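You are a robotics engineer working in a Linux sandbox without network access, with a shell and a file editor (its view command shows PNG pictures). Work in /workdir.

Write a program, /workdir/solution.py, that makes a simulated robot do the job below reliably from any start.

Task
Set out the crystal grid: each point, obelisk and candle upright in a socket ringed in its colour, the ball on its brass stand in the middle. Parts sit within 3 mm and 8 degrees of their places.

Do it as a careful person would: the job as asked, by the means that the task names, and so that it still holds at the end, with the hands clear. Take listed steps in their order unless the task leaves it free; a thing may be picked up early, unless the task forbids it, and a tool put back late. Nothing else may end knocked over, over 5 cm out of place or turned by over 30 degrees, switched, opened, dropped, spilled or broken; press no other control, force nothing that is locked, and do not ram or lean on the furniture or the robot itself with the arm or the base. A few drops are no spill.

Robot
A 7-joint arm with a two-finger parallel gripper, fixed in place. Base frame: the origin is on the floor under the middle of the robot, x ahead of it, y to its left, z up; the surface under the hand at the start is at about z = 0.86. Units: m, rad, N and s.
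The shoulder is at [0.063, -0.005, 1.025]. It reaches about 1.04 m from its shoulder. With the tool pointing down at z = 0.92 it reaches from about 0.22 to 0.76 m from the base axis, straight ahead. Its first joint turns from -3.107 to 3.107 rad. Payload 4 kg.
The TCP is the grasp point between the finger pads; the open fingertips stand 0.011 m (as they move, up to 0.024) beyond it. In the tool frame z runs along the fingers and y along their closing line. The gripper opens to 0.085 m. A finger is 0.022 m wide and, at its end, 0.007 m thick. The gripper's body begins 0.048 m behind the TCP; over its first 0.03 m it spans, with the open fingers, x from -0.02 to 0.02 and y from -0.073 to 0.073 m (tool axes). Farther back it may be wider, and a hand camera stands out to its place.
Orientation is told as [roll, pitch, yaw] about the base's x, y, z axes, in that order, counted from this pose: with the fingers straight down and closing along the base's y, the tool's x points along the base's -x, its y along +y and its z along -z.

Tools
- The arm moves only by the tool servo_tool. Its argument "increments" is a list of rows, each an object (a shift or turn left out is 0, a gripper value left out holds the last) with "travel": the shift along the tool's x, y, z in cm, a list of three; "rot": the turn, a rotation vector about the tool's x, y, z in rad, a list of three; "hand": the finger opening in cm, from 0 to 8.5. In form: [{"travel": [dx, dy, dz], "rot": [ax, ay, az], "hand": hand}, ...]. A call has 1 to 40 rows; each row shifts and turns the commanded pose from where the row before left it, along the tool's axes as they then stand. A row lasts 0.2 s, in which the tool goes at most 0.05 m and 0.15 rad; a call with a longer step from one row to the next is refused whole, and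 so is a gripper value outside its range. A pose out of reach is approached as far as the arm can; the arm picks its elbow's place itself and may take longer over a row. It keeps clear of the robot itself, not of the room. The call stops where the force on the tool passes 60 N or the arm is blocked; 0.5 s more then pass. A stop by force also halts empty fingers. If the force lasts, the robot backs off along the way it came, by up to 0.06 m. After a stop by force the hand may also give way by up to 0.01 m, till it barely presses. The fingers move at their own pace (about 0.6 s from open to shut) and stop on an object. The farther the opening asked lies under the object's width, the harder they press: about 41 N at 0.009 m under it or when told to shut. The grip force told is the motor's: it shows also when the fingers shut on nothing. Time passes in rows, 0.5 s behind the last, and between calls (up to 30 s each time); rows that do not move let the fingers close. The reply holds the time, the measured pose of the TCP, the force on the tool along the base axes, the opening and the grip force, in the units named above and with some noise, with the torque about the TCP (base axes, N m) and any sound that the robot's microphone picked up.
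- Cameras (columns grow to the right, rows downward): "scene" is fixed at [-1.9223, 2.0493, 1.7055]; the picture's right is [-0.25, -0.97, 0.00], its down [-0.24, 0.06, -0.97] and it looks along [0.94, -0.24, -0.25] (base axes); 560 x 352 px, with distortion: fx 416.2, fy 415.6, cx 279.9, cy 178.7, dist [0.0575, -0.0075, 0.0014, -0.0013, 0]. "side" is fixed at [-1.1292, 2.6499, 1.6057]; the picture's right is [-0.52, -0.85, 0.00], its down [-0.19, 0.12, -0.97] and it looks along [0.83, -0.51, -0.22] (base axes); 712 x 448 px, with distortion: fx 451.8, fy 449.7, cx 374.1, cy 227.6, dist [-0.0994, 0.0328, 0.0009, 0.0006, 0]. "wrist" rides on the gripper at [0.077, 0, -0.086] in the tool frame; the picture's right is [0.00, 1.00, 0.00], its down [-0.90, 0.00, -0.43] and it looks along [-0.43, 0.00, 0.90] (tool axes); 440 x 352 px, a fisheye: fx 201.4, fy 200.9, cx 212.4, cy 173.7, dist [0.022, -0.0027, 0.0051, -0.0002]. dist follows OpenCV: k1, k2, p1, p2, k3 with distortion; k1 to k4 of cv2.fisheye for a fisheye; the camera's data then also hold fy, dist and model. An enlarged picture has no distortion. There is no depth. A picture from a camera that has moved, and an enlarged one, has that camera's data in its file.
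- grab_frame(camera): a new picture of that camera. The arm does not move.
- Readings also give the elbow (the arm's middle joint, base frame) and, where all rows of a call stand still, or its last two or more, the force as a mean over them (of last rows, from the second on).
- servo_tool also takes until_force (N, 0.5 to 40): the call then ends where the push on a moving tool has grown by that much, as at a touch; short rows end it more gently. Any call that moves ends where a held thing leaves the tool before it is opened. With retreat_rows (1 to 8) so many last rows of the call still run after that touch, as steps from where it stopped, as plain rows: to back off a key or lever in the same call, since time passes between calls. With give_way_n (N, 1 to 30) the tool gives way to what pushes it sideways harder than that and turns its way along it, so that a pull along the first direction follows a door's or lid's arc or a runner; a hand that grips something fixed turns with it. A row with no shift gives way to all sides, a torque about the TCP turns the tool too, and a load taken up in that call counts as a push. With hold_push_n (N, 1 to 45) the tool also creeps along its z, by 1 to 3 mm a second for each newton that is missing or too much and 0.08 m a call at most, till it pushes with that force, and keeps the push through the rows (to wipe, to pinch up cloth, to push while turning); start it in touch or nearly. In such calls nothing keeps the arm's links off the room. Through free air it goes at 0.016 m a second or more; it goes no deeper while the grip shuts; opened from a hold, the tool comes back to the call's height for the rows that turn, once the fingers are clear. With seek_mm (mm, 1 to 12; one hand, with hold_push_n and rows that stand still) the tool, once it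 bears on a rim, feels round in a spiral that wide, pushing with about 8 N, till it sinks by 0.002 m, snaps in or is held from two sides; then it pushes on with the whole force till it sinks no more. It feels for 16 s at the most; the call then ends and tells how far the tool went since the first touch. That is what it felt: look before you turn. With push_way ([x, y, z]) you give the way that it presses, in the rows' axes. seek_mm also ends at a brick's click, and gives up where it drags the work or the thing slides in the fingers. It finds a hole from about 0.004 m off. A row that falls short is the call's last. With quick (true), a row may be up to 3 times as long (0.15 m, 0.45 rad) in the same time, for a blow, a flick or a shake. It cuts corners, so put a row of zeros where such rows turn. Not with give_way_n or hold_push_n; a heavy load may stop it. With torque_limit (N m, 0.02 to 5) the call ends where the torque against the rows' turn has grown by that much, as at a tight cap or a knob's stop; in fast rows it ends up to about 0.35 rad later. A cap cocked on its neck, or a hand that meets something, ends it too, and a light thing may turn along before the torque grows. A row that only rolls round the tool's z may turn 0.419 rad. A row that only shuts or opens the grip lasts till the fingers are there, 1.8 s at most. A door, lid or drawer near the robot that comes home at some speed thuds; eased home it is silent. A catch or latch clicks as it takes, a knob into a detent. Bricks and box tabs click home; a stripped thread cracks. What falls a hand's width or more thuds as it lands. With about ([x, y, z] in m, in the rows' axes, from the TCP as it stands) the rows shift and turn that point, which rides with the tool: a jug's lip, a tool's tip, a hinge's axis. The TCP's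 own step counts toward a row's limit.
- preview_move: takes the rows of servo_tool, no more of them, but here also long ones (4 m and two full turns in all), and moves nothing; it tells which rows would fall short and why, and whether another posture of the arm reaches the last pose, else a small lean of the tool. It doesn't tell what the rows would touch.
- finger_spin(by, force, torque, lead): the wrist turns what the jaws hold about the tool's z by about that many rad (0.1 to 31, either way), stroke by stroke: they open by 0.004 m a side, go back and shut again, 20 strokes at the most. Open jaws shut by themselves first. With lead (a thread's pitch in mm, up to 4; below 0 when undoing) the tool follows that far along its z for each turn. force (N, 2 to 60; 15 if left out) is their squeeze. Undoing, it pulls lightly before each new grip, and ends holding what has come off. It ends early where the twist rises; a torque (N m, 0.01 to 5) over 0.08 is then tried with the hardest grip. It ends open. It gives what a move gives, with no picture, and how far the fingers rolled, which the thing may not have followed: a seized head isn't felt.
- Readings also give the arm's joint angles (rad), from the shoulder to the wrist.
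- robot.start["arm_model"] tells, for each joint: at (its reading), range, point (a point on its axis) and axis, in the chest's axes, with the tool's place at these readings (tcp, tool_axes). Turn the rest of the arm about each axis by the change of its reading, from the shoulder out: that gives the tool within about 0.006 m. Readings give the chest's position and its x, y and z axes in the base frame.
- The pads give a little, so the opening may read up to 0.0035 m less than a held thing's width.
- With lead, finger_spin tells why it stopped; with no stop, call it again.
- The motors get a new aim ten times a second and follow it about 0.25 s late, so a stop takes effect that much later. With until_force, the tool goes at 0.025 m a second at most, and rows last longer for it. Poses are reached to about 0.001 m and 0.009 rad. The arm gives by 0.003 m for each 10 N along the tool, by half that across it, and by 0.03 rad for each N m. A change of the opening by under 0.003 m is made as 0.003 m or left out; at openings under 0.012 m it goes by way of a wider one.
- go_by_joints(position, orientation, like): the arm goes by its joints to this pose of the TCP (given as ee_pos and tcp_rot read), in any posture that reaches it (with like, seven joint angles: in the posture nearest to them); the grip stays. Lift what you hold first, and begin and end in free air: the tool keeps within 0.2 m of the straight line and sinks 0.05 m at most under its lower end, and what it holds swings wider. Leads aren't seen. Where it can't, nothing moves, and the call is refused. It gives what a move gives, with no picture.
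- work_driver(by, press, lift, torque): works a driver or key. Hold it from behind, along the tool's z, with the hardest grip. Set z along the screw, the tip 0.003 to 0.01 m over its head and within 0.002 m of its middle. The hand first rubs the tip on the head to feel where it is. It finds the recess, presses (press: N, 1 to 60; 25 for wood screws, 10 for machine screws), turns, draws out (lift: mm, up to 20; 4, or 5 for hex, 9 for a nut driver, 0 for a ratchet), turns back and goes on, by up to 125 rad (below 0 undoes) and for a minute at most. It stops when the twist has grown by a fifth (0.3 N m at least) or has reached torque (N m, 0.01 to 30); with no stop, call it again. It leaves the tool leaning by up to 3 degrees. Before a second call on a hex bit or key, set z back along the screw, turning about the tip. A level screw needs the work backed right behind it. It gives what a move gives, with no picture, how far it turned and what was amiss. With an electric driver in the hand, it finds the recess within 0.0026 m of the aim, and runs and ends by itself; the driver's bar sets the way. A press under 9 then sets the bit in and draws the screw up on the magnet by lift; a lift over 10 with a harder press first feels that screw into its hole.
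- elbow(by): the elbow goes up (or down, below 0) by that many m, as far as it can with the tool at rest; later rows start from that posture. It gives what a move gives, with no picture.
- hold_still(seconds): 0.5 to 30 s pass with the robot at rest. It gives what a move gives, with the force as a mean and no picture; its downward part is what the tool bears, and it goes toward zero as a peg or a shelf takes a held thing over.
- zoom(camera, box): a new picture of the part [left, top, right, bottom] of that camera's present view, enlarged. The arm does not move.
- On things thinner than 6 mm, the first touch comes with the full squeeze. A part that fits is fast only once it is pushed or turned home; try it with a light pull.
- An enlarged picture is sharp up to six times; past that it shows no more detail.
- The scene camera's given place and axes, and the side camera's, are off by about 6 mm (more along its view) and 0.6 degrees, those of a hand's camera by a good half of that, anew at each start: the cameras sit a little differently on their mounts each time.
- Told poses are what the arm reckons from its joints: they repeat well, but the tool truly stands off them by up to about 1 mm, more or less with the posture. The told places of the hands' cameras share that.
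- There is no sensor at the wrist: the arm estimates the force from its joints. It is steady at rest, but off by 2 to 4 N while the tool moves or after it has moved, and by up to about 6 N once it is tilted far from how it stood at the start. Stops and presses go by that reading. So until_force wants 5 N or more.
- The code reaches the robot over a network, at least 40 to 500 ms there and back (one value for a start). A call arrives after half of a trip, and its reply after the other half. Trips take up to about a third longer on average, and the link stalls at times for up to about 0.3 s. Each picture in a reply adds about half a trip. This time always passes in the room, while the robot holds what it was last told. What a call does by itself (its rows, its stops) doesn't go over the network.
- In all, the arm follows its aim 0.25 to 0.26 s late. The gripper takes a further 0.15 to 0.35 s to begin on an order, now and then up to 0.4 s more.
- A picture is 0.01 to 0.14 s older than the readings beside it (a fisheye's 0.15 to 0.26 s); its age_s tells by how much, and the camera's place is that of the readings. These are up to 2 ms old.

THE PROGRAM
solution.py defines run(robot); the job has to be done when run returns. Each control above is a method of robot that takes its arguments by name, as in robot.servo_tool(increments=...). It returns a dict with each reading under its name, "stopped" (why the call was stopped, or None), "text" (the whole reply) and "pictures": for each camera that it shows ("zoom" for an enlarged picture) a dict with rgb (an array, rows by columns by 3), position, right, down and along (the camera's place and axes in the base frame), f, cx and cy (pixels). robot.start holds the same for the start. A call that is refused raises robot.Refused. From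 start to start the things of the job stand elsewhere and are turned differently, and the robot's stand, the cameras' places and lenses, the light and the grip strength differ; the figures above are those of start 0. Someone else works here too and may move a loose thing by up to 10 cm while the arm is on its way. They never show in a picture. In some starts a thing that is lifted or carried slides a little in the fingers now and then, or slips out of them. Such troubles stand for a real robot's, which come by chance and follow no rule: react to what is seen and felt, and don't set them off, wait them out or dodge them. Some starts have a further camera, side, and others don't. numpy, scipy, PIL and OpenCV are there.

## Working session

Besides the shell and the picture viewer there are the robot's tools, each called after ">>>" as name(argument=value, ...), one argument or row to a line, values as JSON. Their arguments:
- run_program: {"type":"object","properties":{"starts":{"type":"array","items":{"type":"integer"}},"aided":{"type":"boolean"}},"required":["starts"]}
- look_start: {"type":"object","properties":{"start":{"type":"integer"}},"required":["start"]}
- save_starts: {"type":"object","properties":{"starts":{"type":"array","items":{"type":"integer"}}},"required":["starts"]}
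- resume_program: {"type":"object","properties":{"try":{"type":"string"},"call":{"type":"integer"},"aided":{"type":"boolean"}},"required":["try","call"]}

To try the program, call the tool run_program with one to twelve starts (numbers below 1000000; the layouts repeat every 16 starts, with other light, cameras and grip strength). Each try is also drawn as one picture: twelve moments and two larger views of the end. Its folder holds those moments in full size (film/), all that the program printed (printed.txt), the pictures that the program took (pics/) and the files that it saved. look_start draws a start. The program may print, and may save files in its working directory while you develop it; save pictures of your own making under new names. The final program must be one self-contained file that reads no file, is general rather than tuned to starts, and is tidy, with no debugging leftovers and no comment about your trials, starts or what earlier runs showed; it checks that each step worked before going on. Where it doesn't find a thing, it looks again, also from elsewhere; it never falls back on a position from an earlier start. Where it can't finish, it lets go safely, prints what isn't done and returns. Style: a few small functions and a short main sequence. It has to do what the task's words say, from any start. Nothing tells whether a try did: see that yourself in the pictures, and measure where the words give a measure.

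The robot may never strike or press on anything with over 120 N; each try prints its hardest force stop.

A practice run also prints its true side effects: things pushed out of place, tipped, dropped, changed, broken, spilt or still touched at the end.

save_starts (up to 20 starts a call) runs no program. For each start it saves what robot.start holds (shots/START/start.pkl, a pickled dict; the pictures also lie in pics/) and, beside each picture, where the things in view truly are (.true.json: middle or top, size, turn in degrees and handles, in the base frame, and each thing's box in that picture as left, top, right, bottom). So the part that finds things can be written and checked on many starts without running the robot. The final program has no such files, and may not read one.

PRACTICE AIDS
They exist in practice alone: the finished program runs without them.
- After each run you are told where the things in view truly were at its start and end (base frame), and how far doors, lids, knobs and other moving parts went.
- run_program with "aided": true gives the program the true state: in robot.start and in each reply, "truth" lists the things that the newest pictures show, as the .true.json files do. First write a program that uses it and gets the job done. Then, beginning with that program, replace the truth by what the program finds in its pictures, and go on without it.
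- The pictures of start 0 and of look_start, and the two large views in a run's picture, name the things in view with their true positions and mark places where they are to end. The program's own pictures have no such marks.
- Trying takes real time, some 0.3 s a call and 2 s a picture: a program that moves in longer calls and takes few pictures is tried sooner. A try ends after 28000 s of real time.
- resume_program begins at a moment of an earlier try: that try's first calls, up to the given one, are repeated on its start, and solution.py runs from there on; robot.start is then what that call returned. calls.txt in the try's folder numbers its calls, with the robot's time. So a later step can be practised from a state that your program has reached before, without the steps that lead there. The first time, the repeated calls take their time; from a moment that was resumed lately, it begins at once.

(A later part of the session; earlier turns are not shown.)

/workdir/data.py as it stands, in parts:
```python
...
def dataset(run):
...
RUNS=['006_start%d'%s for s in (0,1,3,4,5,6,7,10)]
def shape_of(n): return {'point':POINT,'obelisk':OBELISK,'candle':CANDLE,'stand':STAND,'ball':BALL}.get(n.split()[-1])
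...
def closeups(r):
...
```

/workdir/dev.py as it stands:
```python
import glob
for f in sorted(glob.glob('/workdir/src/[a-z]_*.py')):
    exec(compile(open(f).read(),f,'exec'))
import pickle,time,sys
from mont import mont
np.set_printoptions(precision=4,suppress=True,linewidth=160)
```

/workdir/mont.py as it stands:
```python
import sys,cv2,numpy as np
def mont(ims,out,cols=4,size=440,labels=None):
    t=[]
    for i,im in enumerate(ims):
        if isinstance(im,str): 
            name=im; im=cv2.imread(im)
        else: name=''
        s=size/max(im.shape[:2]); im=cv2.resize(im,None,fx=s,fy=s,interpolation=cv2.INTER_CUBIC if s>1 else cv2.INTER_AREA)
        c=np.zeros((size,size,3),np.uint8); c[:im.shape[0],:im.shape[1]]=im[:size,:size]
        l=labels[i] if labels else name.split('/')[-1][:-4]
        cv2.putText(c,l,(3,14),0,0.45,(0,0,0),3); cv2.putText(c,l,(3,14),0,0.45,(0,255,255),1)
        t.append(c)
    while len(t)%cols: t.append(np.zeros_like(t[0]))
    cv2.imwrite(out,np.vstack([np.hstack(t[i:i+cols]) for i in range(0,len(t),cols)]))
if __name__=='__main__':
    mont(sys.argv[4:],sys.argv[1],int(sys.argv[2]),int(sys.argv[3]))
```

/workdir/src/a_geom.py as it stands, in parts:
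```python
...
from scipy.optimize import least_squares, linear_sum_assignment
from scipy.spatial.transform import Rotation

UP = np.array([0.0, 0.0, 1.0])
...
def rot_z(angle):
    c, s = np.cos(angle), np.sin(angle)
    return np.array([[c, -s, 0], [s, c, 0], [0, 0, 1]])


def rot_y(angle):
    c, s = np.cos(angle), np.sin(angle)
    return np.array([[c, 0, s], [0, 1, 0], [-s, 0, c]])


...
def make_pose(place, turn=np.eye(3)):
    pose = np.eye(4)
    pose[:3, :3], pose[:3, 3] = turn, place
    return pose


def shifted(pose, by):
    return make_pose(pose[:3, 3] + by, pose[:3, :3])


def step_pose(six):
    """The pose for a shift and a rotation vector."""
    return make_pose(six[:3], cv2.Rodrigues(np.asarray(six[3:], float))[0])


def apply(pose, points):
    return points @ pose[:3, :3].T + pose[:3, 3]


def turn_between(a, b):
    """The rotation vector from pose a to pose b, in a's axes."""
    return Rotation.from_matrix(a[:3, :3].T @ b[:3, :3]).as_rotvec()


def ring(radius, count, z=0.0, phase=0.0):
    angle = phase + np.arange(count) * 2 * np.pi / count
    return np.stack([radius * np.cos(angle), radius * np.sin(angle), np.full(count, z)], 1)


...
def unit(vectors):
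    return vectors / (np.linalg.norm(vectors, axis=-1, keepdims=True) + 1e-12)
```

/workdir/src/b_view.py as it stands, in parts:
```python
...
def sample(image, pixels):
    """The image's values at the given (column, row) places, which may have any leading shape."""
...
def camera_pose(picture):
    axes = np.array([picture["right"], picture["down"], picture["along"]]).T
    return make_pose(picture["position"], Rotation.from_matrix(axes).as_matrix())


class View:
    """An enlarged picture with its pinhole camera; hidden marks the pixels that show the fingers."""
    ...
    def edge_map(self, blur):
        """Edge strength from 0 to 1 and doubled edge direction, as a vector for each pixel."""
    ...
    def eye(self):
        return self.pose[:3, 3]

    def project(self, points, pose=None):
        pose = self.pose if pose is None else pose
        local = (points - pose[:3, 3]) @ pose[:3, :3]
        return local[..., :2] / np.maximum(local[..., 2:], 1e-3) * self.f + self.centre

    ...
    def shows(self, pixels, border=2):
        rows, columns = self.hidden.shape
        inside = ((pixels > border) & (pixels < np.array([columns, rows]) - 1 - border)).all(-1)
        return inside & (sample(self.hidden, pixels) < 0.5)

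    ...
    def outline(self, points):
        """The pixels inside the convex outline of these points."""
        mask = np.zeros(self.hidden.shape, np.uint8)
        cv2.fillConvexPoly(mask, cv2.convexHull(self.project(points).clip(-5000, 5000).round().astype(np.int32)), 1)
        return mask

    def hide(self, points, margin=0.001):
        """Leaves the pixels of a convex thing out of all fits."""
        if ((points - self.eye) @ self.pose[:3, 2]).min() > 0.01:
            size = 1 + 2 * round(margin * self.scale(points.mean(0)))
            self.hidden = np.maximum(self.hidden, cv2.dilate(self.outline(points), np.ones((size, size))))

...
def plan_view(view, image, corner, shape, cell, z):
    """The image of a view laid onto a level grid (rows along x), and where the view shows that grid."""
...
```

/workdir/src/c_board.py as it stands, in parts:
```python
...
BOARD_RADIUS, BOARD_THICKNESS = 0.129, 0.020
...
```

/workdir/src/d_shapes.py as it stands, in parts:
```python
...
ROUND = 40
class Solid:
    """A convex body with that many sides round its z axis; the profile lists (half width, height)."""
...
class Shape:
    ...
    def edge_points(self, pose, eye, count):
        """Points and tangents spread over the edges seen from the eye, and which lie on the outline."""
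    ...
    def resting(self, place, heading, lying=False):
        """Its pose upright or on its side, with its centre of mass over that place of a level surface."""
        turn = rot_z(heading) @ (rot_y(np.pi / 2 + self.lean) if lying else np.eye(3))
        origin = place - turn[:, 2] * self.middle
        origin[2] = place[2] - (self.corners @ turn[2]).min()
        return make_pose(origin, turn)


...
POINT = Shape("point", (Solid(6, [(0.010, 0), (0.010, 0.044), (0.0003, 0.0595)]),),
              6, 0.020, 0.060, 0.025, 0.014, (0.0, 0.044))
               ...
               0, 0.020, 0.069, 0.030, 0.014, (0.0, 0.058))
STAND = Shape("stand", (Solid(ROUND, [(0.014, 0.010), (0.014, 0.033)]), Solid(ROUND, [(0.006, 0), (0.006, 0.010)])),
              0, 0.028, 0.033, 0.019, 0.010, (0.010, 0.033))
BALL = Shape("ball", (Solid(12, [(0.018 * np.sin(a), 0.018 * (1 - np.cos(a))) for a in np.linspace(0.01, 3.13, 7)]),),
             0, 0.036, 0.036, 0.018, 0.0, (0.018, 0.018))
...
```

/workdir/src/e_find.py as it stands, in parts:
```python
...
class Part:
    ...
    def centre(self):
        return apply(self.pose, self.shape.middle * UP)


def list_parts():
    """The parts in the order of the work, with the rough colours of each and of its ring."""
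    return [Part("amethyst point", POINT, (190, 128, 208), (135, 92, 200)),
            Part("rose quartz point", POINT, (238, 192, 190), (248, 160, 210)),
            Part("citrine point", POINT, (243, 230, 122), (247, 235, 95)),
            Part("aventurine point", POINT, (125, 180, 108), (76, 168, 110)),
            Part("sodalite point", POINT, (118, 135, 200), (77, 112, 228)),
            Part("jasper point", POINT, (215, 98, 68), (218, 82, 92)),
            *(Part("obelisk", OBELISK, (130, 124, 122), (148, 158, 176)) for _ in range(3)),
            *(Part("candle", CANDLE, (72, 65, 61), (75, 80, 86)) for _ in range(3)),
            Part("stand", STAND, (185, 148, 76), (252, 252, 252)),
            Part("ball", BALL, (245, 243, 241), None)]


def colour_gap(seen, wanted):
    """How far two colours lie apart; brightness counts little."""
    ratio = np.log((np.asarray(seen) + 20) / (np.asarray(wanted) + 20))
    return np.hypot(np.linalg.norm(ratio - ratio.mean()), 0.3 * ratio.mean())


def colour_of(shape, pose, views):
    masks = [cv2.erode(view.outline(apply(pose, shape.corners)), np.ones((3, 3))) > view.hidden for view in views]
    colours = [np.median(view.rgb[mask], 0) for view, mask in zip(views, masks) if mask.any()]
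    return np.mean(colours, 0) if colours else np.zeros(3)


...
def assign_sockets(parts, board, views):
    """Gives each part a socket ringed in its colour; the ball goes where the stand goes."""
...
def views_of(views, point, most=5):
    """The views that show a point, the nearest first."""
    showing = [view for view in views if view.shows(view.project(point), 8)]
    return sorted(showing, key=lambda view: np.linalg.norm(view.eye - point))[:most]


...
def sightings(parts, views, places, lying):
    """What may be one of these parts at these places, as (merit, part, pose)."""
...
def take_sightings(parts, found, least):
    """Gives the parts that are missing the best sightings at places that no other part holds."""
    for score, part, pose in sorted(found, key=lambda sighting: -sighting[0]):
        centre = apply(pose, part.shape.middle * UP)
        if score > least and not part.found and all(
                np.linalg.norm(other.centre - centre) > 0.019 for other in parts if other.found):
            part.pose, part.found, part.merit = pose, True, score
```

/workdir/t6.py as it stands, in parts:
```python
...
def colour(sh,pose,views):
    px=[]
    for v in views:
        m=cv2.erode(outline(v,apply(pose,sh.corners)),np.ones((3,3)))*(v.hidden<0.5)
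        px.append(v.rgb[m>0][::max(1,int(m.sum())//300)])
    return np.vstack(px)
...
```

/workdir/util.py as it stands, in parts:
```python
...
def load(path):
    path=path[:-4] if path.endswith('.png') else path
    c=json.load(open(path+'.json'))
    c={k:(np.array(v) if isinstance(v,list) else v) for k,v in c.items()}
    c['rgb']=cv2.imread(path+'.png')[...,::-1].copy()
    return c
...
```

View /workdir/v/m.png

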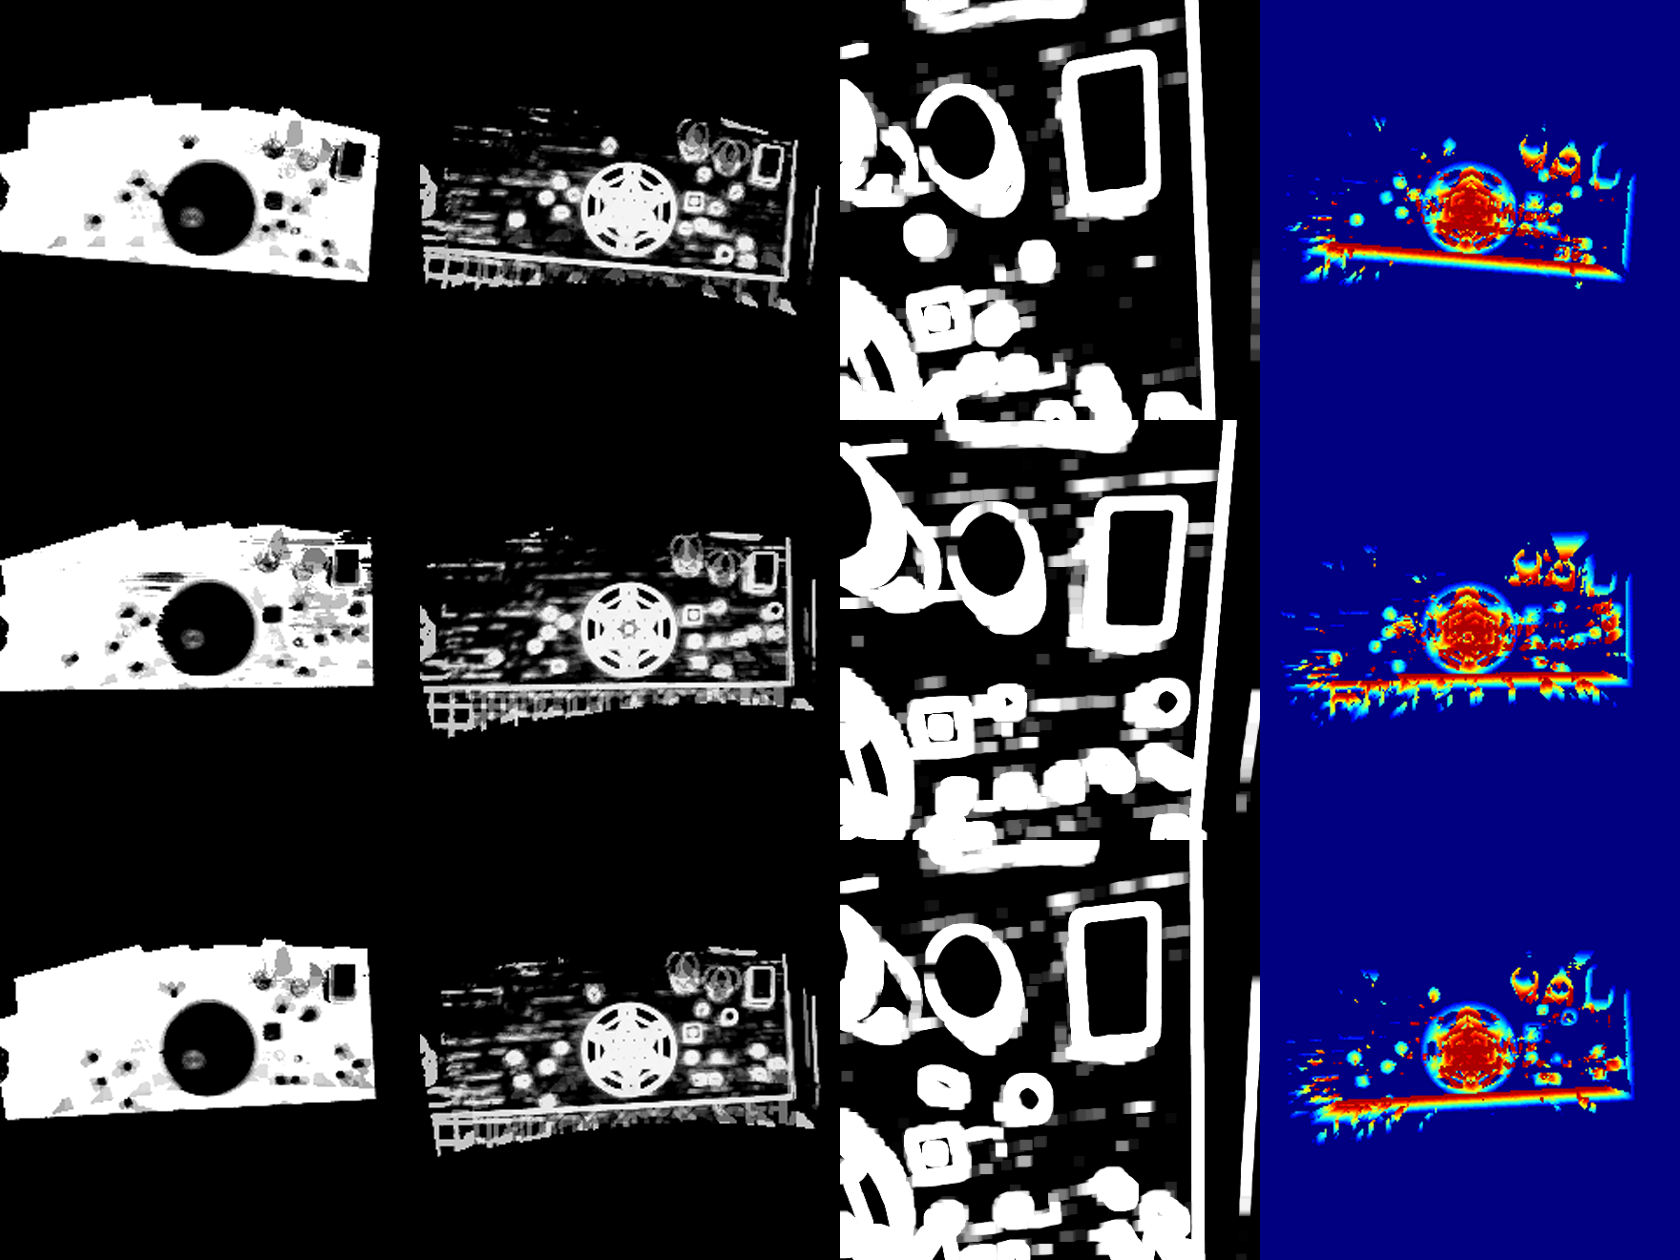

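```bash
cd /workdir && cat > src/f_table.py <<'EOF'


# ---------------------------------------------------------------- the table and what else is on it

CELL, CELLS = 0.005, 280


def hue_of(rgb):
    red, green, blue = np.moveaxis(rgb, -1, 0)
    return np.arctan2(np.sqrt(3) * (green - blue), 2 * red - green - blue)


def busy_pixels(view, z):
    """From 0 to 1: whether each pixel lies near an edge that is stronger than the grain of the wood."""
    size = 1 + 2 * round(0.005 * view.f / (view.eye[2] - z))
    edges = cv2.dilate(np.linalg.norm(view.edge_map(1), axis=2), np.ones((size, size)))
    return np.clip((edges - 0.62) / 0.15, 0, 1)


class Table:
    """A map of the table round the board."""

    def __init__(self, board, views):
        self.z = board[2, 3] - BOARD_THICKNESS
        self.corner = board[:2, 3] - CELL * CELLS / 2
        self.cells = np.dstack([*(self.corner[:, None, None] + CELL * np.mgrid[:CELLS, :CELLS]),
                                np.full((CELLS, CELLS), self.z)])
        self.rim = self.find_rim(board, views)
        self.inside = self.depth_map(self.rim)
        self.room = self.depth_map(np.vstack([self.rim, ring(0.25, 12, self.z)]))
        self.clutter = np.zeros((0, 3))

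    def agreement(self, views, images, height):
        """For each cell at that height: the mean of the views' images, and how many views show it."""
        laid = [plan_view(view, image, self.corner, (CELLS, CELLS), CELL, self.z + height)
                for view, image in zip(views, images)]
        count = sum(shown.astype(float) for _, shown in laid)
        return sum(image * shown for image, shown in laid) / (count + 0.3), count

    def find_rim(self, board, views):
        """The outline of all that has the colour of the wood next to the board."""
        beside = [view.project(apply(board, ring(BOARD_RADIUS + 0.02, 60, -BOARD_THICKNESS))) for view in views]
        wood = np.median(np.vstack([sample(v.rgb, b)[v.shows(b)] for v, b in zip(views, beside)]), 0)
        wooden = [(abs(hue_of(view.rgb) - hue_of(wood) - 0.1) < 0.3) &
                  (view.rgb[..., 1] - view.rgb[..., 2] > 0.55 * (wood[1] - wood[2])) for view in views]
        share = self.agreement(views, [mask.astype(np.float32) for mask in wooden], 0)[0]
        labels = ndimage.label(ndimage.binary_opening(share > 0.5, iterations=2))[0]
        points = self.cells[labels == 1 + np.bincount(labels.ravel())[1:].argmax()]
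        return points[ConvexHull(points[:, :2]).vertices]

    def depth_map(self, points):
        """How far each cell lies inside the convex outline of the points."""
        sides = ConvexHull(points[:, :2]).equations
        return -(self.cells[..., :2] @ sides[:, :2].T + sides[:, 2]).max(2)

    def read(self, grid, points):
        return sample(grid.astype(np.float32), (points[..., 1::-1] - self.corner[::-1]) / CELL)

    def busy_places(self, views, centre, reach):
        """The middles of the 30 mm tiles near centre on which the views agree that there is something."""
        busy = self.agreement(views, [busy_pixels(view, self.z) for view in views], 0.015)[0] * (self.inside > 0.008)
        tiles = np.unique(np.argwhere(ndimage.uniform_filter(busy, 3) > 0.55) // 6, axis=0)
        places = [np.array([*(self.corner + CELL * (6 * tile + 2.5)), self.z]) for tile in tiles]
        return [place for place in places if np.linalg.norm((place - centre)[:2]) < reach]

    def map_clutter(self, views, known):
        """Collects the points in space that look busy from all sides and belong to no known thing."""
        images = []
        for view in views:
            explained = 1 - view.outline(self.rim) + sum(view.outline(points) for points in known)
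            size = 1 + 2 * round(0.010 * view.f / (view.eye[2] - self.z))
            images.append(busy_pixels(view, self.z) * (cv2.dilate(explained, np.ones((size, size))) == 0))
        below, layers = np.ones((CELLS, CELLS), bool), []
        for height in np.arange(0.005, 0.11, 0.005):
            busy, count = self.agreement(views, images, height)
            below = (busy > 0.7) & (count > 1) & ndimage.binary_dilation(below, iterations=2)
            layers.append(self.cells[ndimage.binary_erosion(below)] + height * UP)
        self.clutter = np.vstack(layers)
EOF
sed -i 's/^from scipy.spatial.transform import Rotation/from scipy.spatial import ConvexHull, cKDTree\nfrom scipy.spatial.transform import Rotation/' src/a_geom.py
python - <<'EOF'
s=open('/workdir/src/b_view.py').read()
s=s.replace('''        mask = np.zeros(self.hidden.shape, np.uint8)
        cv2.fillConvexPoly(mask, cv2.convexHull(self.project(points).clip(-5000, 5000).round().astype(np.int32)), 1)
''','''        mask = np.zeros(self.hidden.shape, np.uint8)
        cv2.fillConvexPoly(mask, cv2.convexHull(self.project(points).clip(-1e6, 1e6).round().astype(np.int32)), 1)
''')
open('/workdir/src/b_view.py','w').write(s)
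EOF
cat > t7.py <<'EOF'
from data import *
ims=[]
for r in sys.argv[1:] or RUNS[1:]:
    D=dataset(r); B=D['board']
    vs=[View(x['pic'],D['corr']) for x in D['shots'] if x['tag']=='survey']
    bv=[View(x['pic'],D['corr']) for x in D['shots'] if x['tag']=='board']
    t0=time.time()
    T=Table(B,vs); parts=list_parts(); assign_sockets(parts,B,bv)
    pl=[p for p in T.busy_places(vs,B[:3,3],0.6) if np.linalg.norm((p-B[:3,3])[:2])>BOARD_RADIUS]
    f=sightings(parts,vs,pl,False); take_sightings(parts,f,0.5); t1=time.time()
    miss=[p for p in parts if not p.found]
    if miss: take_sightings(parts,f+sightings(miss,vs,pl,True),0.3)
    t2=time.time()
    T.map_clutter(vs,[apply(p.pose,p.shape.corners) for p in parts if p.found]+[apply(B,np.vstack([ring(BOARD_RADIUS,24),ring(BOARD_RADIUS,24,-0.02)]))])
    o=[]
    for p in parts:
        if not p.found: o.append(p.name[:4]+' MISS'); continue
        t=min([t for t in D['truth'] if p.name in t['name'] and shape_of(t['name']) is p.shape] or [dict(centre=[0,0,0])],key=lambda t:np.linalg.norm(p.centre[:2]-t['centre'][:2]))
        o.append('%s %.2f/%.0f'%(p.name[:3],p.merit,1000*np.linalg.norm(p.centre[:2]-t['centre'][:2])))
    fal=[(round(m,2),p.name[:3]) for m,p,pose in sorted(f,key=lambda x:-x[0]) if all(np.linalg.norm(q.centre-apply(pose,p.shape.middle*UP))>0.019 for q in parts if q.found)][:3]
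    print(r,len(pl),'%.0f %.0f %.0f'%(t1-t0,t2-t1,time.time()-t2),' '.join(o),fal)
    h=np.zeros((CELLS,CELLS))
    for c in T.clutter: h[tuple(np.round((c[:2]-T.corner)/CELL).astype(int))]=c[2]-T.z
    im=cv2.applyColorMap((h/0.125*255).astype(np.uint8),cv2.COLORMAP_JET); im[T.inside<0]=(80,80,80); im[T.room<0]=0
    for p in parts:
        if p.found: cv2.circle(im,tuple(np.round((p.centre[:2]-T.corner)/CELL).astype(int)[::-1].tolist()),2,p.colour[::-1],-1)
    ims.append(im[::-1,::-1])
mont(ims,'v/m.png',4,420)
EOF
python t7.py
```

```text
006_start1 216 13 0 1 ame 0.78/1 ros 0.65/1 cit 0.61/0 ave 0.64/2 sod 0.73/0 jas 0.62/1 obe 0.74/1 obe 0.70/1 obe 0.67/0 can 0.86/1 can 0.85/1 can 0.80/1 sta 0.59/2 bal 0.91/1 [(np.float64(0.23), 'bal'), (np.float64(0.2), 'bal'), (np.float64(0.2), 'sta')]
006_start3 186 12 0 1 ame 0.71/1 ros 0.65/1 cit 0.59/0 ave 0.65/1 sod 0.72/1 jas 0.65/1 obe 0.75/1 obe 0.68/1 obe 0.64/1 can 0.80/1 can 0.80/1 can 0.76/1 sta 0.67/1 bal 0.90/1 [(np.float64(0.22), 'bal'), (np.float64(0.2), 'bal'), (np.float64(0.2), 'bal')]
006_start4 201 10 9 1 ame 0.67/0 ros 0.62/1 cit 0.50/1 ave 0.68/0 sod 0.73/0 jas 0.53/1 obe 0.74/1 obe 0.70/1 obe 0.61/1 can 0.83/1 can 0.81/0 can 0.79/1 sta 0.58/1 bal 0.83/1 [(np.float64(0.6), 'bal'), (np.float64(0.26), 'bal'), (np.float64(0.26), 'bal')]
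006_start5 207 11 0 1 ame 0.68/1 ros 0.55/1 cit 0.57/1 ave 0.67/1 sod 0.71/0 jas 0.54/1 obe 0.66/1 obe 0.65/0 obe 0.64/2 can 0.88/1 can 0.84/2 can 0.76/2 sta 0.59/1 bal 0.80/1 [(np.float64(0.29), 'bal'), (np.float64(0.27), 'bal'), (np.float64(0.24), 'bal')]
006_start6 192 12 0 1 ame 0.67/1 ros 0.65/1 cit 0.63/1 ave 0.68/1 sod 0.70/0 jas 0.64/1 obe 0.69/0 obe 0.66/1 obe 0.65/1 can 0.84/1 can 0.83/1 can 0.82/1 sta 0.60/0 bal 0.79/1 [(np.float64(0.62), 'bal'), (np.float64(0.25), 'bal'), (np.float64(0.23), 'bal')]
006_start7 194 12 13 1 ame 0.69/1 ros 0.60/0 cit 0.63/0 ave 0.70/1 sod 0.73/1 jas 0.63/1 obe 0.78/1 obe 0.71/0 obe 0.71/1 can 0.84/0 can 0.84/1 can 0.83/1 sta 0.32/2 bal 0.90/1 [(np.float64(0.22), 'bal'), (np.float64(0.22), 'bal'), (np.float64(0.2), 'bal')]
006_start10 211 12 0 1 ame 0.70/1 ros 0.65/2 cit 0.64/2 ave 0.68/2 sod 0.73/1 jas 0.63/2 obe 0.73/2 obe 0.70/2 obe 0.63/2 can 0.86/2 can 0.83/3 can 0.81/2 sta 0.55/2 bal 0.86/2 [(np.float64(0.37), 'bal'), (np.float64(0.23), 'bal'), (np.float64(0.21), 'bal')]
```

View /workdir/v/m.png

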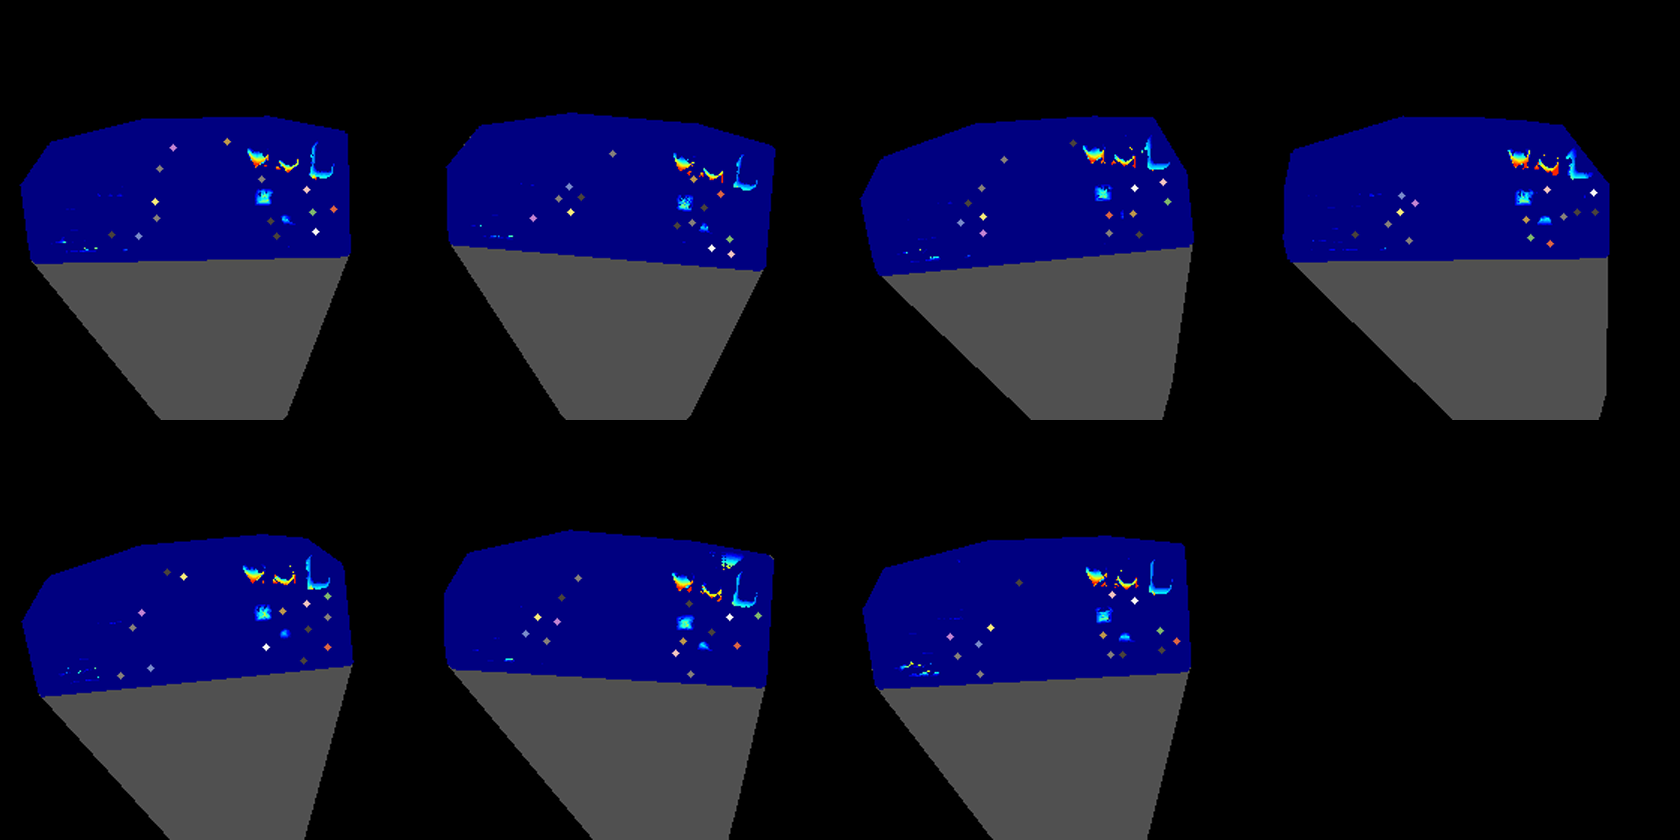

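```bash
cd /workdir && cat > t8.py <<'EOF'
from data import *
ims=[]
def crop(v,sh,pose,h=40):
    im=cv2.resize(np.ascontiguousarray(v.rgb.astype(np.uint8)[...,::-1]),None,fx=4,fy=4,interpolation=cv2.INTER_CUBIC)
    for u in v.project(sh.edge_points(pose,v.eye,80)[0]): cv2.circle(im,tuple(((u+.5)*4).astype(int).tolist()),1,(255,0,0),-1)
    c=((v.project(apply(pose,sh.middle*UP))+.5)*4).astype(int)
    return cv2.getRectSubPix(im,(8*h,8*h),tuple(map(float,c)))
for r in ('006_start4','006_start6','006_start7'):
    D=dataset(r); B=D['board']
    vs=[View(x['pic'],D['corr']) for x in D['shots'] if x['tag']=='survey']
    T=Table(B,vs); parts=list_parts()
    pl=[p for p in T.busy_places(vs,B[:3,3],0.6) if np.linalg.norm((p-B[:3,3])[:2])>BOARD_RADIUS]
    ly=r.endswith('7')
    f=sorted(sightings(parts[12:13] if ly else parts[13:],vs,pl,ly),key=lambda x:-x[0])
    if not ly: f=[x for x in f if np.linalg.norm(x[2][:3,3]-f[0][2][:3,3])>0.02]
    else: print([t for t in D['truth'] if t['name']=='ball stand'])
    m,p,pose=f[0]; print(m,pose[:3,3]-B[:3,3],len(views_of(vs,pose[:3,3])))
    ims+=[crop(v,p.shape,pose) for v in views_of(vs,apply(pose,p.shape.middle*UP))[:4]]
mont(ims,'v/m.png',5,320)
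EOF
python t8.py
```

```text
0.5968702777899967 [-0.045  -0.0994 -0.02  ] 5
0.6227600477881299 [-0.043  -0.0991 -0.02  ] 5
[{'name': 'ball stand', 'centre': [0.556, -0.072, 0.874], 'size': [0.028, 0.028, 0.033], 'yaw': -82.0, 'tilt': 89, 'foot_top_z': [0.854, 0.893]}]
0.31931003179215006 [-0.0193 -0.1779 -0.006 ] 5
```

View /workdir/v/m.png

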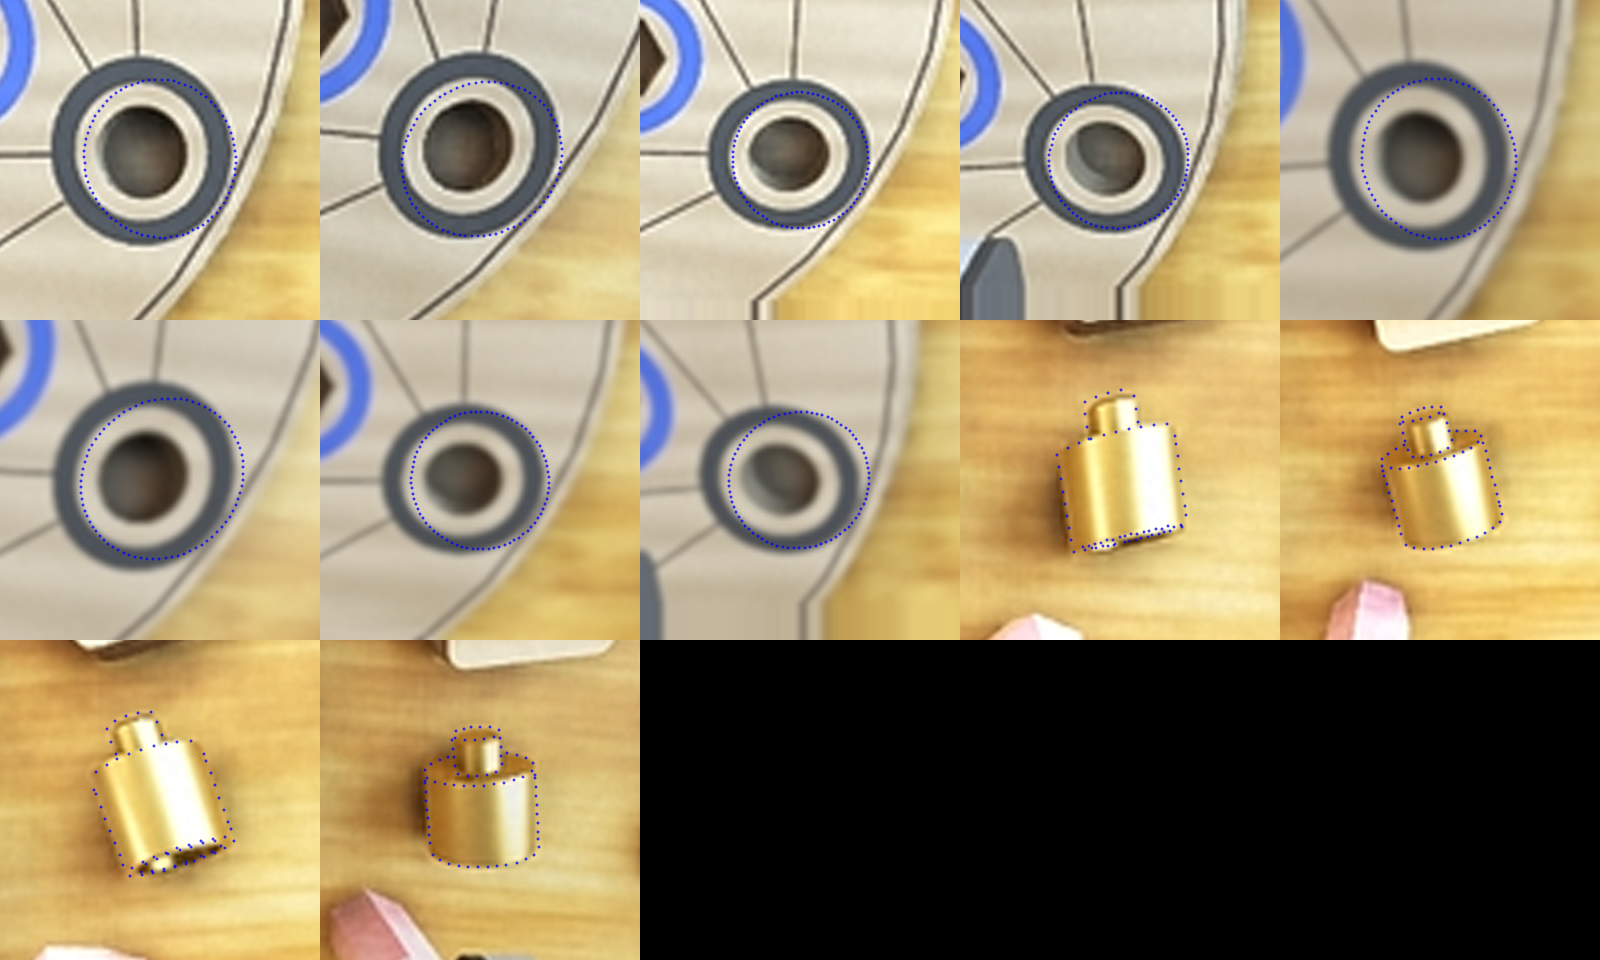

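```bash
cd /workdir && python - <<'EOF'
s=open('src/d_shapes.py').read()
s=s.replace('Solid(ROUND, [(0.006, 0), (0.006, 0.010)])','\n                        Solid(ROUND, [(0.0045, 0), (0.006, 0.0015), (0.006, 0.010)])').replace(', \n',',\n')
open('src/d_shapes.py','w').write(s)
s=open('src/e_find.py').read()
s=s.replace("np.median(view.rgb[mask], 0)","np.percentile(view.rgb[mask], 35, axis=0)")
open('src/e_find.py','w').write(s)
EOF
cat > t9.py <<'EOF'
from data import *
from collections import defaultdict
out=defaultdict(list); cl=defaultdict(list)
ref={p.name.split()[0] if p.shape is POINT else p.name:p for p in list_parts()}
def key(n): return n.split()[0] if n.endswith('point') else n.split()[-1]
for r in RUNS:
    D=dataset(r); z=D['board'][2,3]-0.02
    vs=[View(x['pic'],D['corr']) for x in D['shots'] if x['tag']=='survey']
    for t in D['truth']:
        sh=shape_of(t['name'])
        if not sh: continue
        p=sh.resting(np.array([*t['centre'][:2],z]),np.radians(t['yaw']),t['tilt']>50 and sh is not BALL)
        nv=views_of(vs,p[:3,3])
        if nv: out[key(t['name'])].append(colour_of(sh,p,nv))
    for tag,name,v,t,z in closeups(r):
        sh=shape_of(name);p=sh.resting(np.array([*t['centre'][:2],z]),np.radians(t['yaw']))
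        cl[key(name)].append(colour_of(sh,p,[v]))
R={k:np.mean(out[k]+cl[k],0) for k in out}
for k in out:
    oth=[R[j] for j in R if j!=k and ref[j].shape is ref[k].shape]
    print(k,R[k].round(),'survey',np.sort([colour_gap(c,R[k]) for c in out[k]])[-3:].round(2),'close',np.sort([colour_gap(c,R[k]) for c in cl[k]])[-3:].round(2),'margin',oth and [round(min(min(colour_gap(c,o) for o in oth)-colour_gap(c,R[k]) for c in L),2) for L in (out[k],cl[k])])
EOF
python t9.py
```

```text
amethyst [181. 117. 178.] survey [0.06 0.06 0.07] close [0.14 0.15 0.17] margin [np.float32(0.19), np.float32(0.06)]
rose [231. 180. 179.] survey [0.07 0.08 0.15] close [0.18 0.19 0.26] margin [np.float32(0.2), np.float32(0.06)]
citrine [234. 212.  95.] survey [0.13 0.14 0.2 ] close [0.28 0.32 0.36] margin [np.float32(0.14), np.float32(0.12)]
aventurine [129. 189. 115.] survey [0.12 0.13 0.15] close [0.15 0.17 0.17] margin [np.float32(0.29), np.float32(0.17)]
sodalite [113. 130. 184.] survey [0.06 0.06 0.1 ] close [0.07 0.09 0.11] margin [np.float32(0.28), np.float32(0.26)]
jasper [216.  99.  67.] survey [0.14 0.14 0.15] close [0.12 0.13 0.2 ] margin [np.float32(0.23), np.float32(0.18)]
obelisk [133. 119. 107.] survey [0.11 0.11 0.12] close [0.2  0.22 0.23] margin []
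candle [72. 64. 55.] survey [0.07 0.1  0.1 ] close [0.15 0.18 0.18] margin []
stand [172. 128.  53.] survey [0.15 0.15 0.18] close [0.23 0.24 0.26] margin []
ball [226. 226. 224.] survey [0.03 0.04 0.05] close [0.06 0.08 0.09] margin []
```

```bash
cd /workdir && python - <<'EOF'
s=open('src/e_find.py').read()
for a,b in {"(190, 128, 208)":"(181, 117, 180)","(238, 192, 190)":"(231, 180, 179)","(243, 230, 122)":"(234, 212, 95)","(125, 180, 108)":"(129, 189, 115)","(118, 135, 200)":"(113, 130, 184)","(215, 98, 68)":"(216, 99, 67)","(130, 124, 122)":"(133, 119, 107)","(72, 65, 61)":"(72, 64, 55)","(185, 148, 76)":"(172, 128, 53)","(245, 243, 241)":"(226, 226, 224)"}.items(): s=s.replace(a,b)
open('src/e_find.py','w').write(s)
s=open('src/f_table.py').read()
s=s.replace('''        self.z = board[2, 3] - BOARD_THICKNESS
''','''        self.board, self.z = board, board[2, 3] - BOARD_THICKNESS
''')
s=s.replace('''    def busy_places(''','''    def ground(self, points):
        """The height of the board or the table under the points."""
        on_board = np.linalg.norm(points[..., :2] - self.board[:2, 3], axis=-1) < BOARD_RADIUS
        return self.z + BOARD_THICKNESS * on_board

    def busy_places(''')
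s=s.replace('''        places = [np.array([*(self.corner + CELL * (6 * tile + 2.5)), self.z]) for tile in tiles]
        return [place for place in places if np.linalg.norm((place - centre)[:2]) < reach]''','''        places = self.corner + CELL * (6 * tiles + 2.5)
        places = places[np.linalg.norm(places - centre[:2], axis=1) < reach]
        return np.column_stack([places, self.ground(places)])''')
open('src/f_table.py','w').write(s)
EOF
cat > src/g_arm.py <<'EOF'


# ---------------------------------------------------------------- the arm

SHOULDER = np.array([0.06, 0.0, 1.025])
UPPER_ARM, FOREARM, WRIST_TO_TCP = 0.4208, 0.3143, 0.3095
DOWN = np.diag([-1.0, 1.0, -1.0])
PAD = 0.011  # half the width of a finger


def tool_turn(head, tilt):
    """The tool's axes when its camera side points along head and is raised by tilt."""
    return rot_z(head + np.pi) @ rot_y(tilt) @ DOWN


def bearing(point):
    return np.arctan2(point[1] - SHOULDER[1], point[0] - SHOULDER[0])


def posture(pose):
    """The joint angles for a tool pose, with the elbow straight over the line to the wrist."""
    wrist = pose[:3, 3] - WRIST_TO_TCP * pose[:3, 2] - SHOULDER
    bend = np.arccos(np.clip((wrist @ wrist - UPPER_ARM ** 2 - FOREARM ** 2) / (2 * UPPER_ARM * FOREARM), -1, 1))
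    swing = np.arctan2(wrist[1], wrist[0])
    lean = (np.arctan2(np.hypot(*wrist[:2]), wrist[2])
            - np.arctan2(FOREARM * np.sin(bend), UPPER_ARM + FOREARM * np.cos(bend)))
    hand = (rot_z(swing) @ rot_y(lean + bend)).T @ pose[:3, :3] @ rot_z(np.pi)
    return np.array([swing, lean, 0, bend, -np.arctan2(hand[1, 2], hand[0, 2]),
                     np.arccos(np.clip(hand[2, 2], -1, 1)), -np.arctan2(hand[2, 1], -hand[2, 0])])


def pose_at(joints):
    swing, lean, _, bend, twist, nod, roll = joints
    upper, fore = rot_z(swing) @ rot_y(lean), rot_z(swing) @ rot_y(lean + bend)
    turn = fore @ rot_z(-twist) @ rot_y(nod) @ rot_z(np.pi - roll)
    return make_pose(SHOULDER + UPPER_ARM * upper[:, 2] + FOREARM * fore[:, 2] + WRIST_TO_TCP * turn[:, 2], turn)


def strain(pose):
    """A cost that grows near the limits of the arm, and is infinite beyond them."""
    _, _, _, bend, twist, nod, roll = posture(pose)
    if not (0.42 < bend < 2.4 and 0.3 < nod < 1.97 and abs(twist) < 1.5 and abs(roll) < 2.7):
        return np.inf
    return 0.08 * roll ** 2 + 0.3 * twist ** 2 + max(0, 0.65 - bend) + 2 * max(0, bend - 2.1)


def fingertip(opening):
    """How far the fingertips stand beyond the TCP."""
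    return np.sqrt(0.0575 ** 2 - (opening / 2 - 0.0055) ** 2) - 0.033


def block(near, far, counts):
    """Points that fill a tapering block between two rectangles, each given as (x, x, y, y, z)."""
    return np.array([(x, y, z) for x0, x1, y0, y1, z in np.linspace(near, far, counts[2])
                     for x in np.linspace(x0, x1, counts[0]) for y in np.linspace(y0, y1, counts[1])])


def finger_blocks(opening):
    half, tip = opening / 2, fingertip(opening)
    pad_end = (-PAD, PAD, half, half + 0.0135, tip - 0.0375)
    knuckle = (-0.0195, 0.0195, half + 0.001, half + 0.031, tip - 0.048)
    finger = [block((-PAD, PAD, half, half + 0.0075, tip), pad_end, (5, 2, 7)), block(pad_end, knuckle, (3, 3, 2)),
              block(knuckle, (-0.02, 0.02, 0.005, 0.066, -0.07), (3, 4, 4))]
    return finger + [points * [1, -1, 1] for points in finger]


BODY = np.vstack([block((-0.02, 0.02, -0.02, 0.02, -0.048), (-0.038, 0.038, -0.066, 0.066, -0.085), (3, 5, 3)),
                  block((0.06, 0.093, -0.016, 0.016, -0.072), (0.04, 0.1, -0.03, 0.03, -0.16), (3, 3, 4)),
                  *(ring(0.047, 10, z) for z in np.arange(-0.1, -0.36, -0.05))])


def hand_points(opening):
    return np.vstack(finger_blocks(opening) + [BODY])


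class Arm:
    """Moves the hand, keeps its readings and takes its pictures."""

    def __init__(self, robot):
        self.robot = robot
        self.note(robot.start)
        self.aim = self.pose
        self.lens = robot.start["pictures"]["wrist"]
        self.mount = np.linalg.inv(self.pose) @ camera_pose(self.lens)
        self.correction = np.eye(4)

    def note(self, reply):
        self.pose = make_pose(reply["ee_pos"], Rotation.from_euler("xyz", reply["tcp_rot"]).as_matrix() @ DOWN)
        self.opening, self.joints, self.stopped = reply["opening"], reply["joint angles"], reply.get("stopped")
        self.force = np.array(reply["wrist_force"])

    def follow(self, poses, opening=None, **options):
        """Runs through the poses, one for each row; tells whether nothing stopped it."""
        for first in range(0, len(poses), 40):
            rows = []
            for pose in poses[first:first + 40]:
                step = np.linalg.inv(self.aim) @ pose
                rows.append({"travel": list(100 * step[:3, 3]), "rot": list(turn_between(self.aim, pose))})
                self.aim = pose
            if opening is not None:
                rows[0]["hand"] = 100 * opening
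            self.note(self.robot.servo_tool(increments=rows, **options))
            if self.stopped or not self.is_at(self.aim, 0.0015):
                self.aim = self.pose
            if self.stopped:
                return False
        return True

    def is_at(self, pose, within):
        return (np.linalg.norm(self.pose[:3, 3] - pose[:3, 3]) < within
                and np.linalg.norm(turn_between(self.pose, pose)) < 10 * within)

    def line(self, goal, step=0.02, opening=None, **options):
        """Goes straight to a pose, at most step in a row."""
        shift, turn = goal[:3, 3] - self.aim[:3, 3], turn_between(self.aim, goal)
        count = 1 + int(max(np.linalg.norm(shift) / step, np.linalg.norm(turn) / 0.1))
        poses = [shifted(self.aim @ step_pose(np.r_[0, 0, 0, share * turn]), share * shift)
                 for share in np.arange(1, count + 1) / count]
        return self.follow(poses, opening, **options)

    def swing(self, goal, lift, opening=None):
        """Goes to a pose as the joints would; lift raises each pose on the way as far as it must be."""
        start, end = posture(self.aim), posture(goal)
        for count in range(2, 200):
            poses = [self.aim]
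            for share in (1 - np.cos(np.pi * np.arange(1, count + 1) / count)) / 2:
                pose = pose_at(start + share * (end - start))
                pose[2, 3] = self.aim[2, 3] + share * (goal[2, 3] - self.aim[2, 3])
                poses.append(lift(pose))
            if all(np.linalg.norm(b[:3, 3] - a[:3, 3]) < 0.04 and np.linalg.norm(turn_between(a, b)) < 0.14
                   for a, b in zip(poses, poses[1:])):
                break
        return self.follow(poses[1:] + poses[-1:], opening)

    def jump(self, goal):
        """Goes to a pose high in the air by the joints, and so takes the plain posture."""
        self.note(self.robot.go_by_joints(position=list(goal[:3, 3]), like=list(posture(goal)),
                                          orientation=list(Rotation.from_matrix(goal[:3, :3] @ DOWN).as_euler("xyz"))))
        self.aim = goal
        self.follow([goal])

    def grip(self, opening):
        self.follow([self.aim], opening)

    def zoom(self, box):
        view = View(self.robot.zoom(camera="wrist", box=[int(edge) for edge in box])["pictures"]["zoom"],
                    self.correction)
        for points in finger_blocks(self.opening):
            view.hide(apply(self.pose, points))
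        return view

    def look_at(self, point, half):
        """An enlarged picture that reaches half pixels of the hand camera to each side of a point."""
        x, y, z = apply(np.linalg.inv(self.pose @ self.mount @ self.correction), point)
        pixel = [self.lens["cx"], self.lens["cy"]] + self.lens["f"] * np.arctan2(np.hypot(x, y), z) * unit(np.r_[x, y])
        pixel = np.clip(pixel.round(), half, np.array(self.lens["rgb"].shape[1::-1]) - half)
        return self.zoom([*(pixel - half), *(pixel + half)])
EOF
cat > t10.py <<'EOF'
from dev import *
import collect
rng=np.random.default_rng(0)
for i in range(5):
    R=tool_turn(rng.uniform(-2,2),rng.uniform(-.5,.5)); p=np.array([.55,rng.uniform(-.3,.3),.95]); T=make_pose(p,R)
    print(posture(T),abs(posture(T)-collect.posture(p,R)[0]).max(),abs(pose_at(posture(T))-T).max(),strain(T))
print(len(hand_points(0.03)), np.sqrt(UPPER_ARM**2+FOREARM**2+2*UPPER_ARM*FOREARM*np.cos(.42)))
EOF
python t10.py; grep -n "servo_tool" runs/006_start1/calls.txt | head -3; python - <<'EOF'
import pickle,json,glob
for s in range(16):
    th={}
    for f in glob.glob(f'/workdir/shots/{s}/pics/*.true.json'):
        for t in json.load(open(f))['things']: th[t['name']]=t
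    print(s,[ (n,th[n]['yaw'],th[n]['centre'][:2]) for n in ('grid board','stand block') if n in th])
EOF
```

```text
[-0.4092  0.7749  0.      1.0346  0.1886  1.4681  0.9248] 2.220446049250313e-16 2.220446049250313e-16 0.07909700517073359
[ 0.5714  0.8436  0.      0.9203  0.1845  1.6315 -2.5176] 2.220446049250313e-16 2.7755575615628914e-16 0.5172821330566635
[-0.0069  0.384   0.      1.7349 -0.1313  0.8181  0.5135] 2.220446049250313e-16 2.7755575615628914e-16 0.026263557706848357
[-0.6603  0.8996  0.      0.8069 -0.2123  1.6695  2.4046] 4.440892098500626e-16 1.1102230246251565e-16 0.47607262501421016
[0.4958 0.7422 0.     1.1817 0.3705 1.5128 0.8566] 2.220446049250313e-16 6.106226635438361e-16 0.09988611762199501
413 0.7192932235716094
2:2 9.1 s servo_tool
6:6 13.1 s servo_tool
8:8 16.6 s servo_tool
0 [('grid board', -48.0, [0.387, 0.236]), ('stand block', -48.0, [0.541, 0.126])]
1 [('grid board', -89.0, [0.563, 0.043]), ('stand block', -89.0, [0.608, -0.141])]
2 [('grid board', -82.0, [0.522, 0.278])]
3 [('grid board', -95.0, [0.559, -0.011])]
4 [('grid board', -85.0, [0.576, 0.161])]
5 [('grid board', -89.0, [0.618, 0.205]), ('stand block', -89.0, [0.66, 0.02])]
6 []
7 [('grid board', -93.0, [0.592, 0.109])]
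8 [('stand block', -89.0, [0.625, -0.143])]
9 [('stand block', -93.0, [0.624, -0.123])]
10 [('grid board', -87.0, [0.656, 0.086])]
11 [('grid board', -85.0, [0.62, 0.078])]
12 [('grid board', -133.0, [0.368, -0.36])]
13 [('stand block', -93.0, [0.612, -0.197])]
14 [('stand block', -82.0, [0.612, 0.064])]
15 []
```

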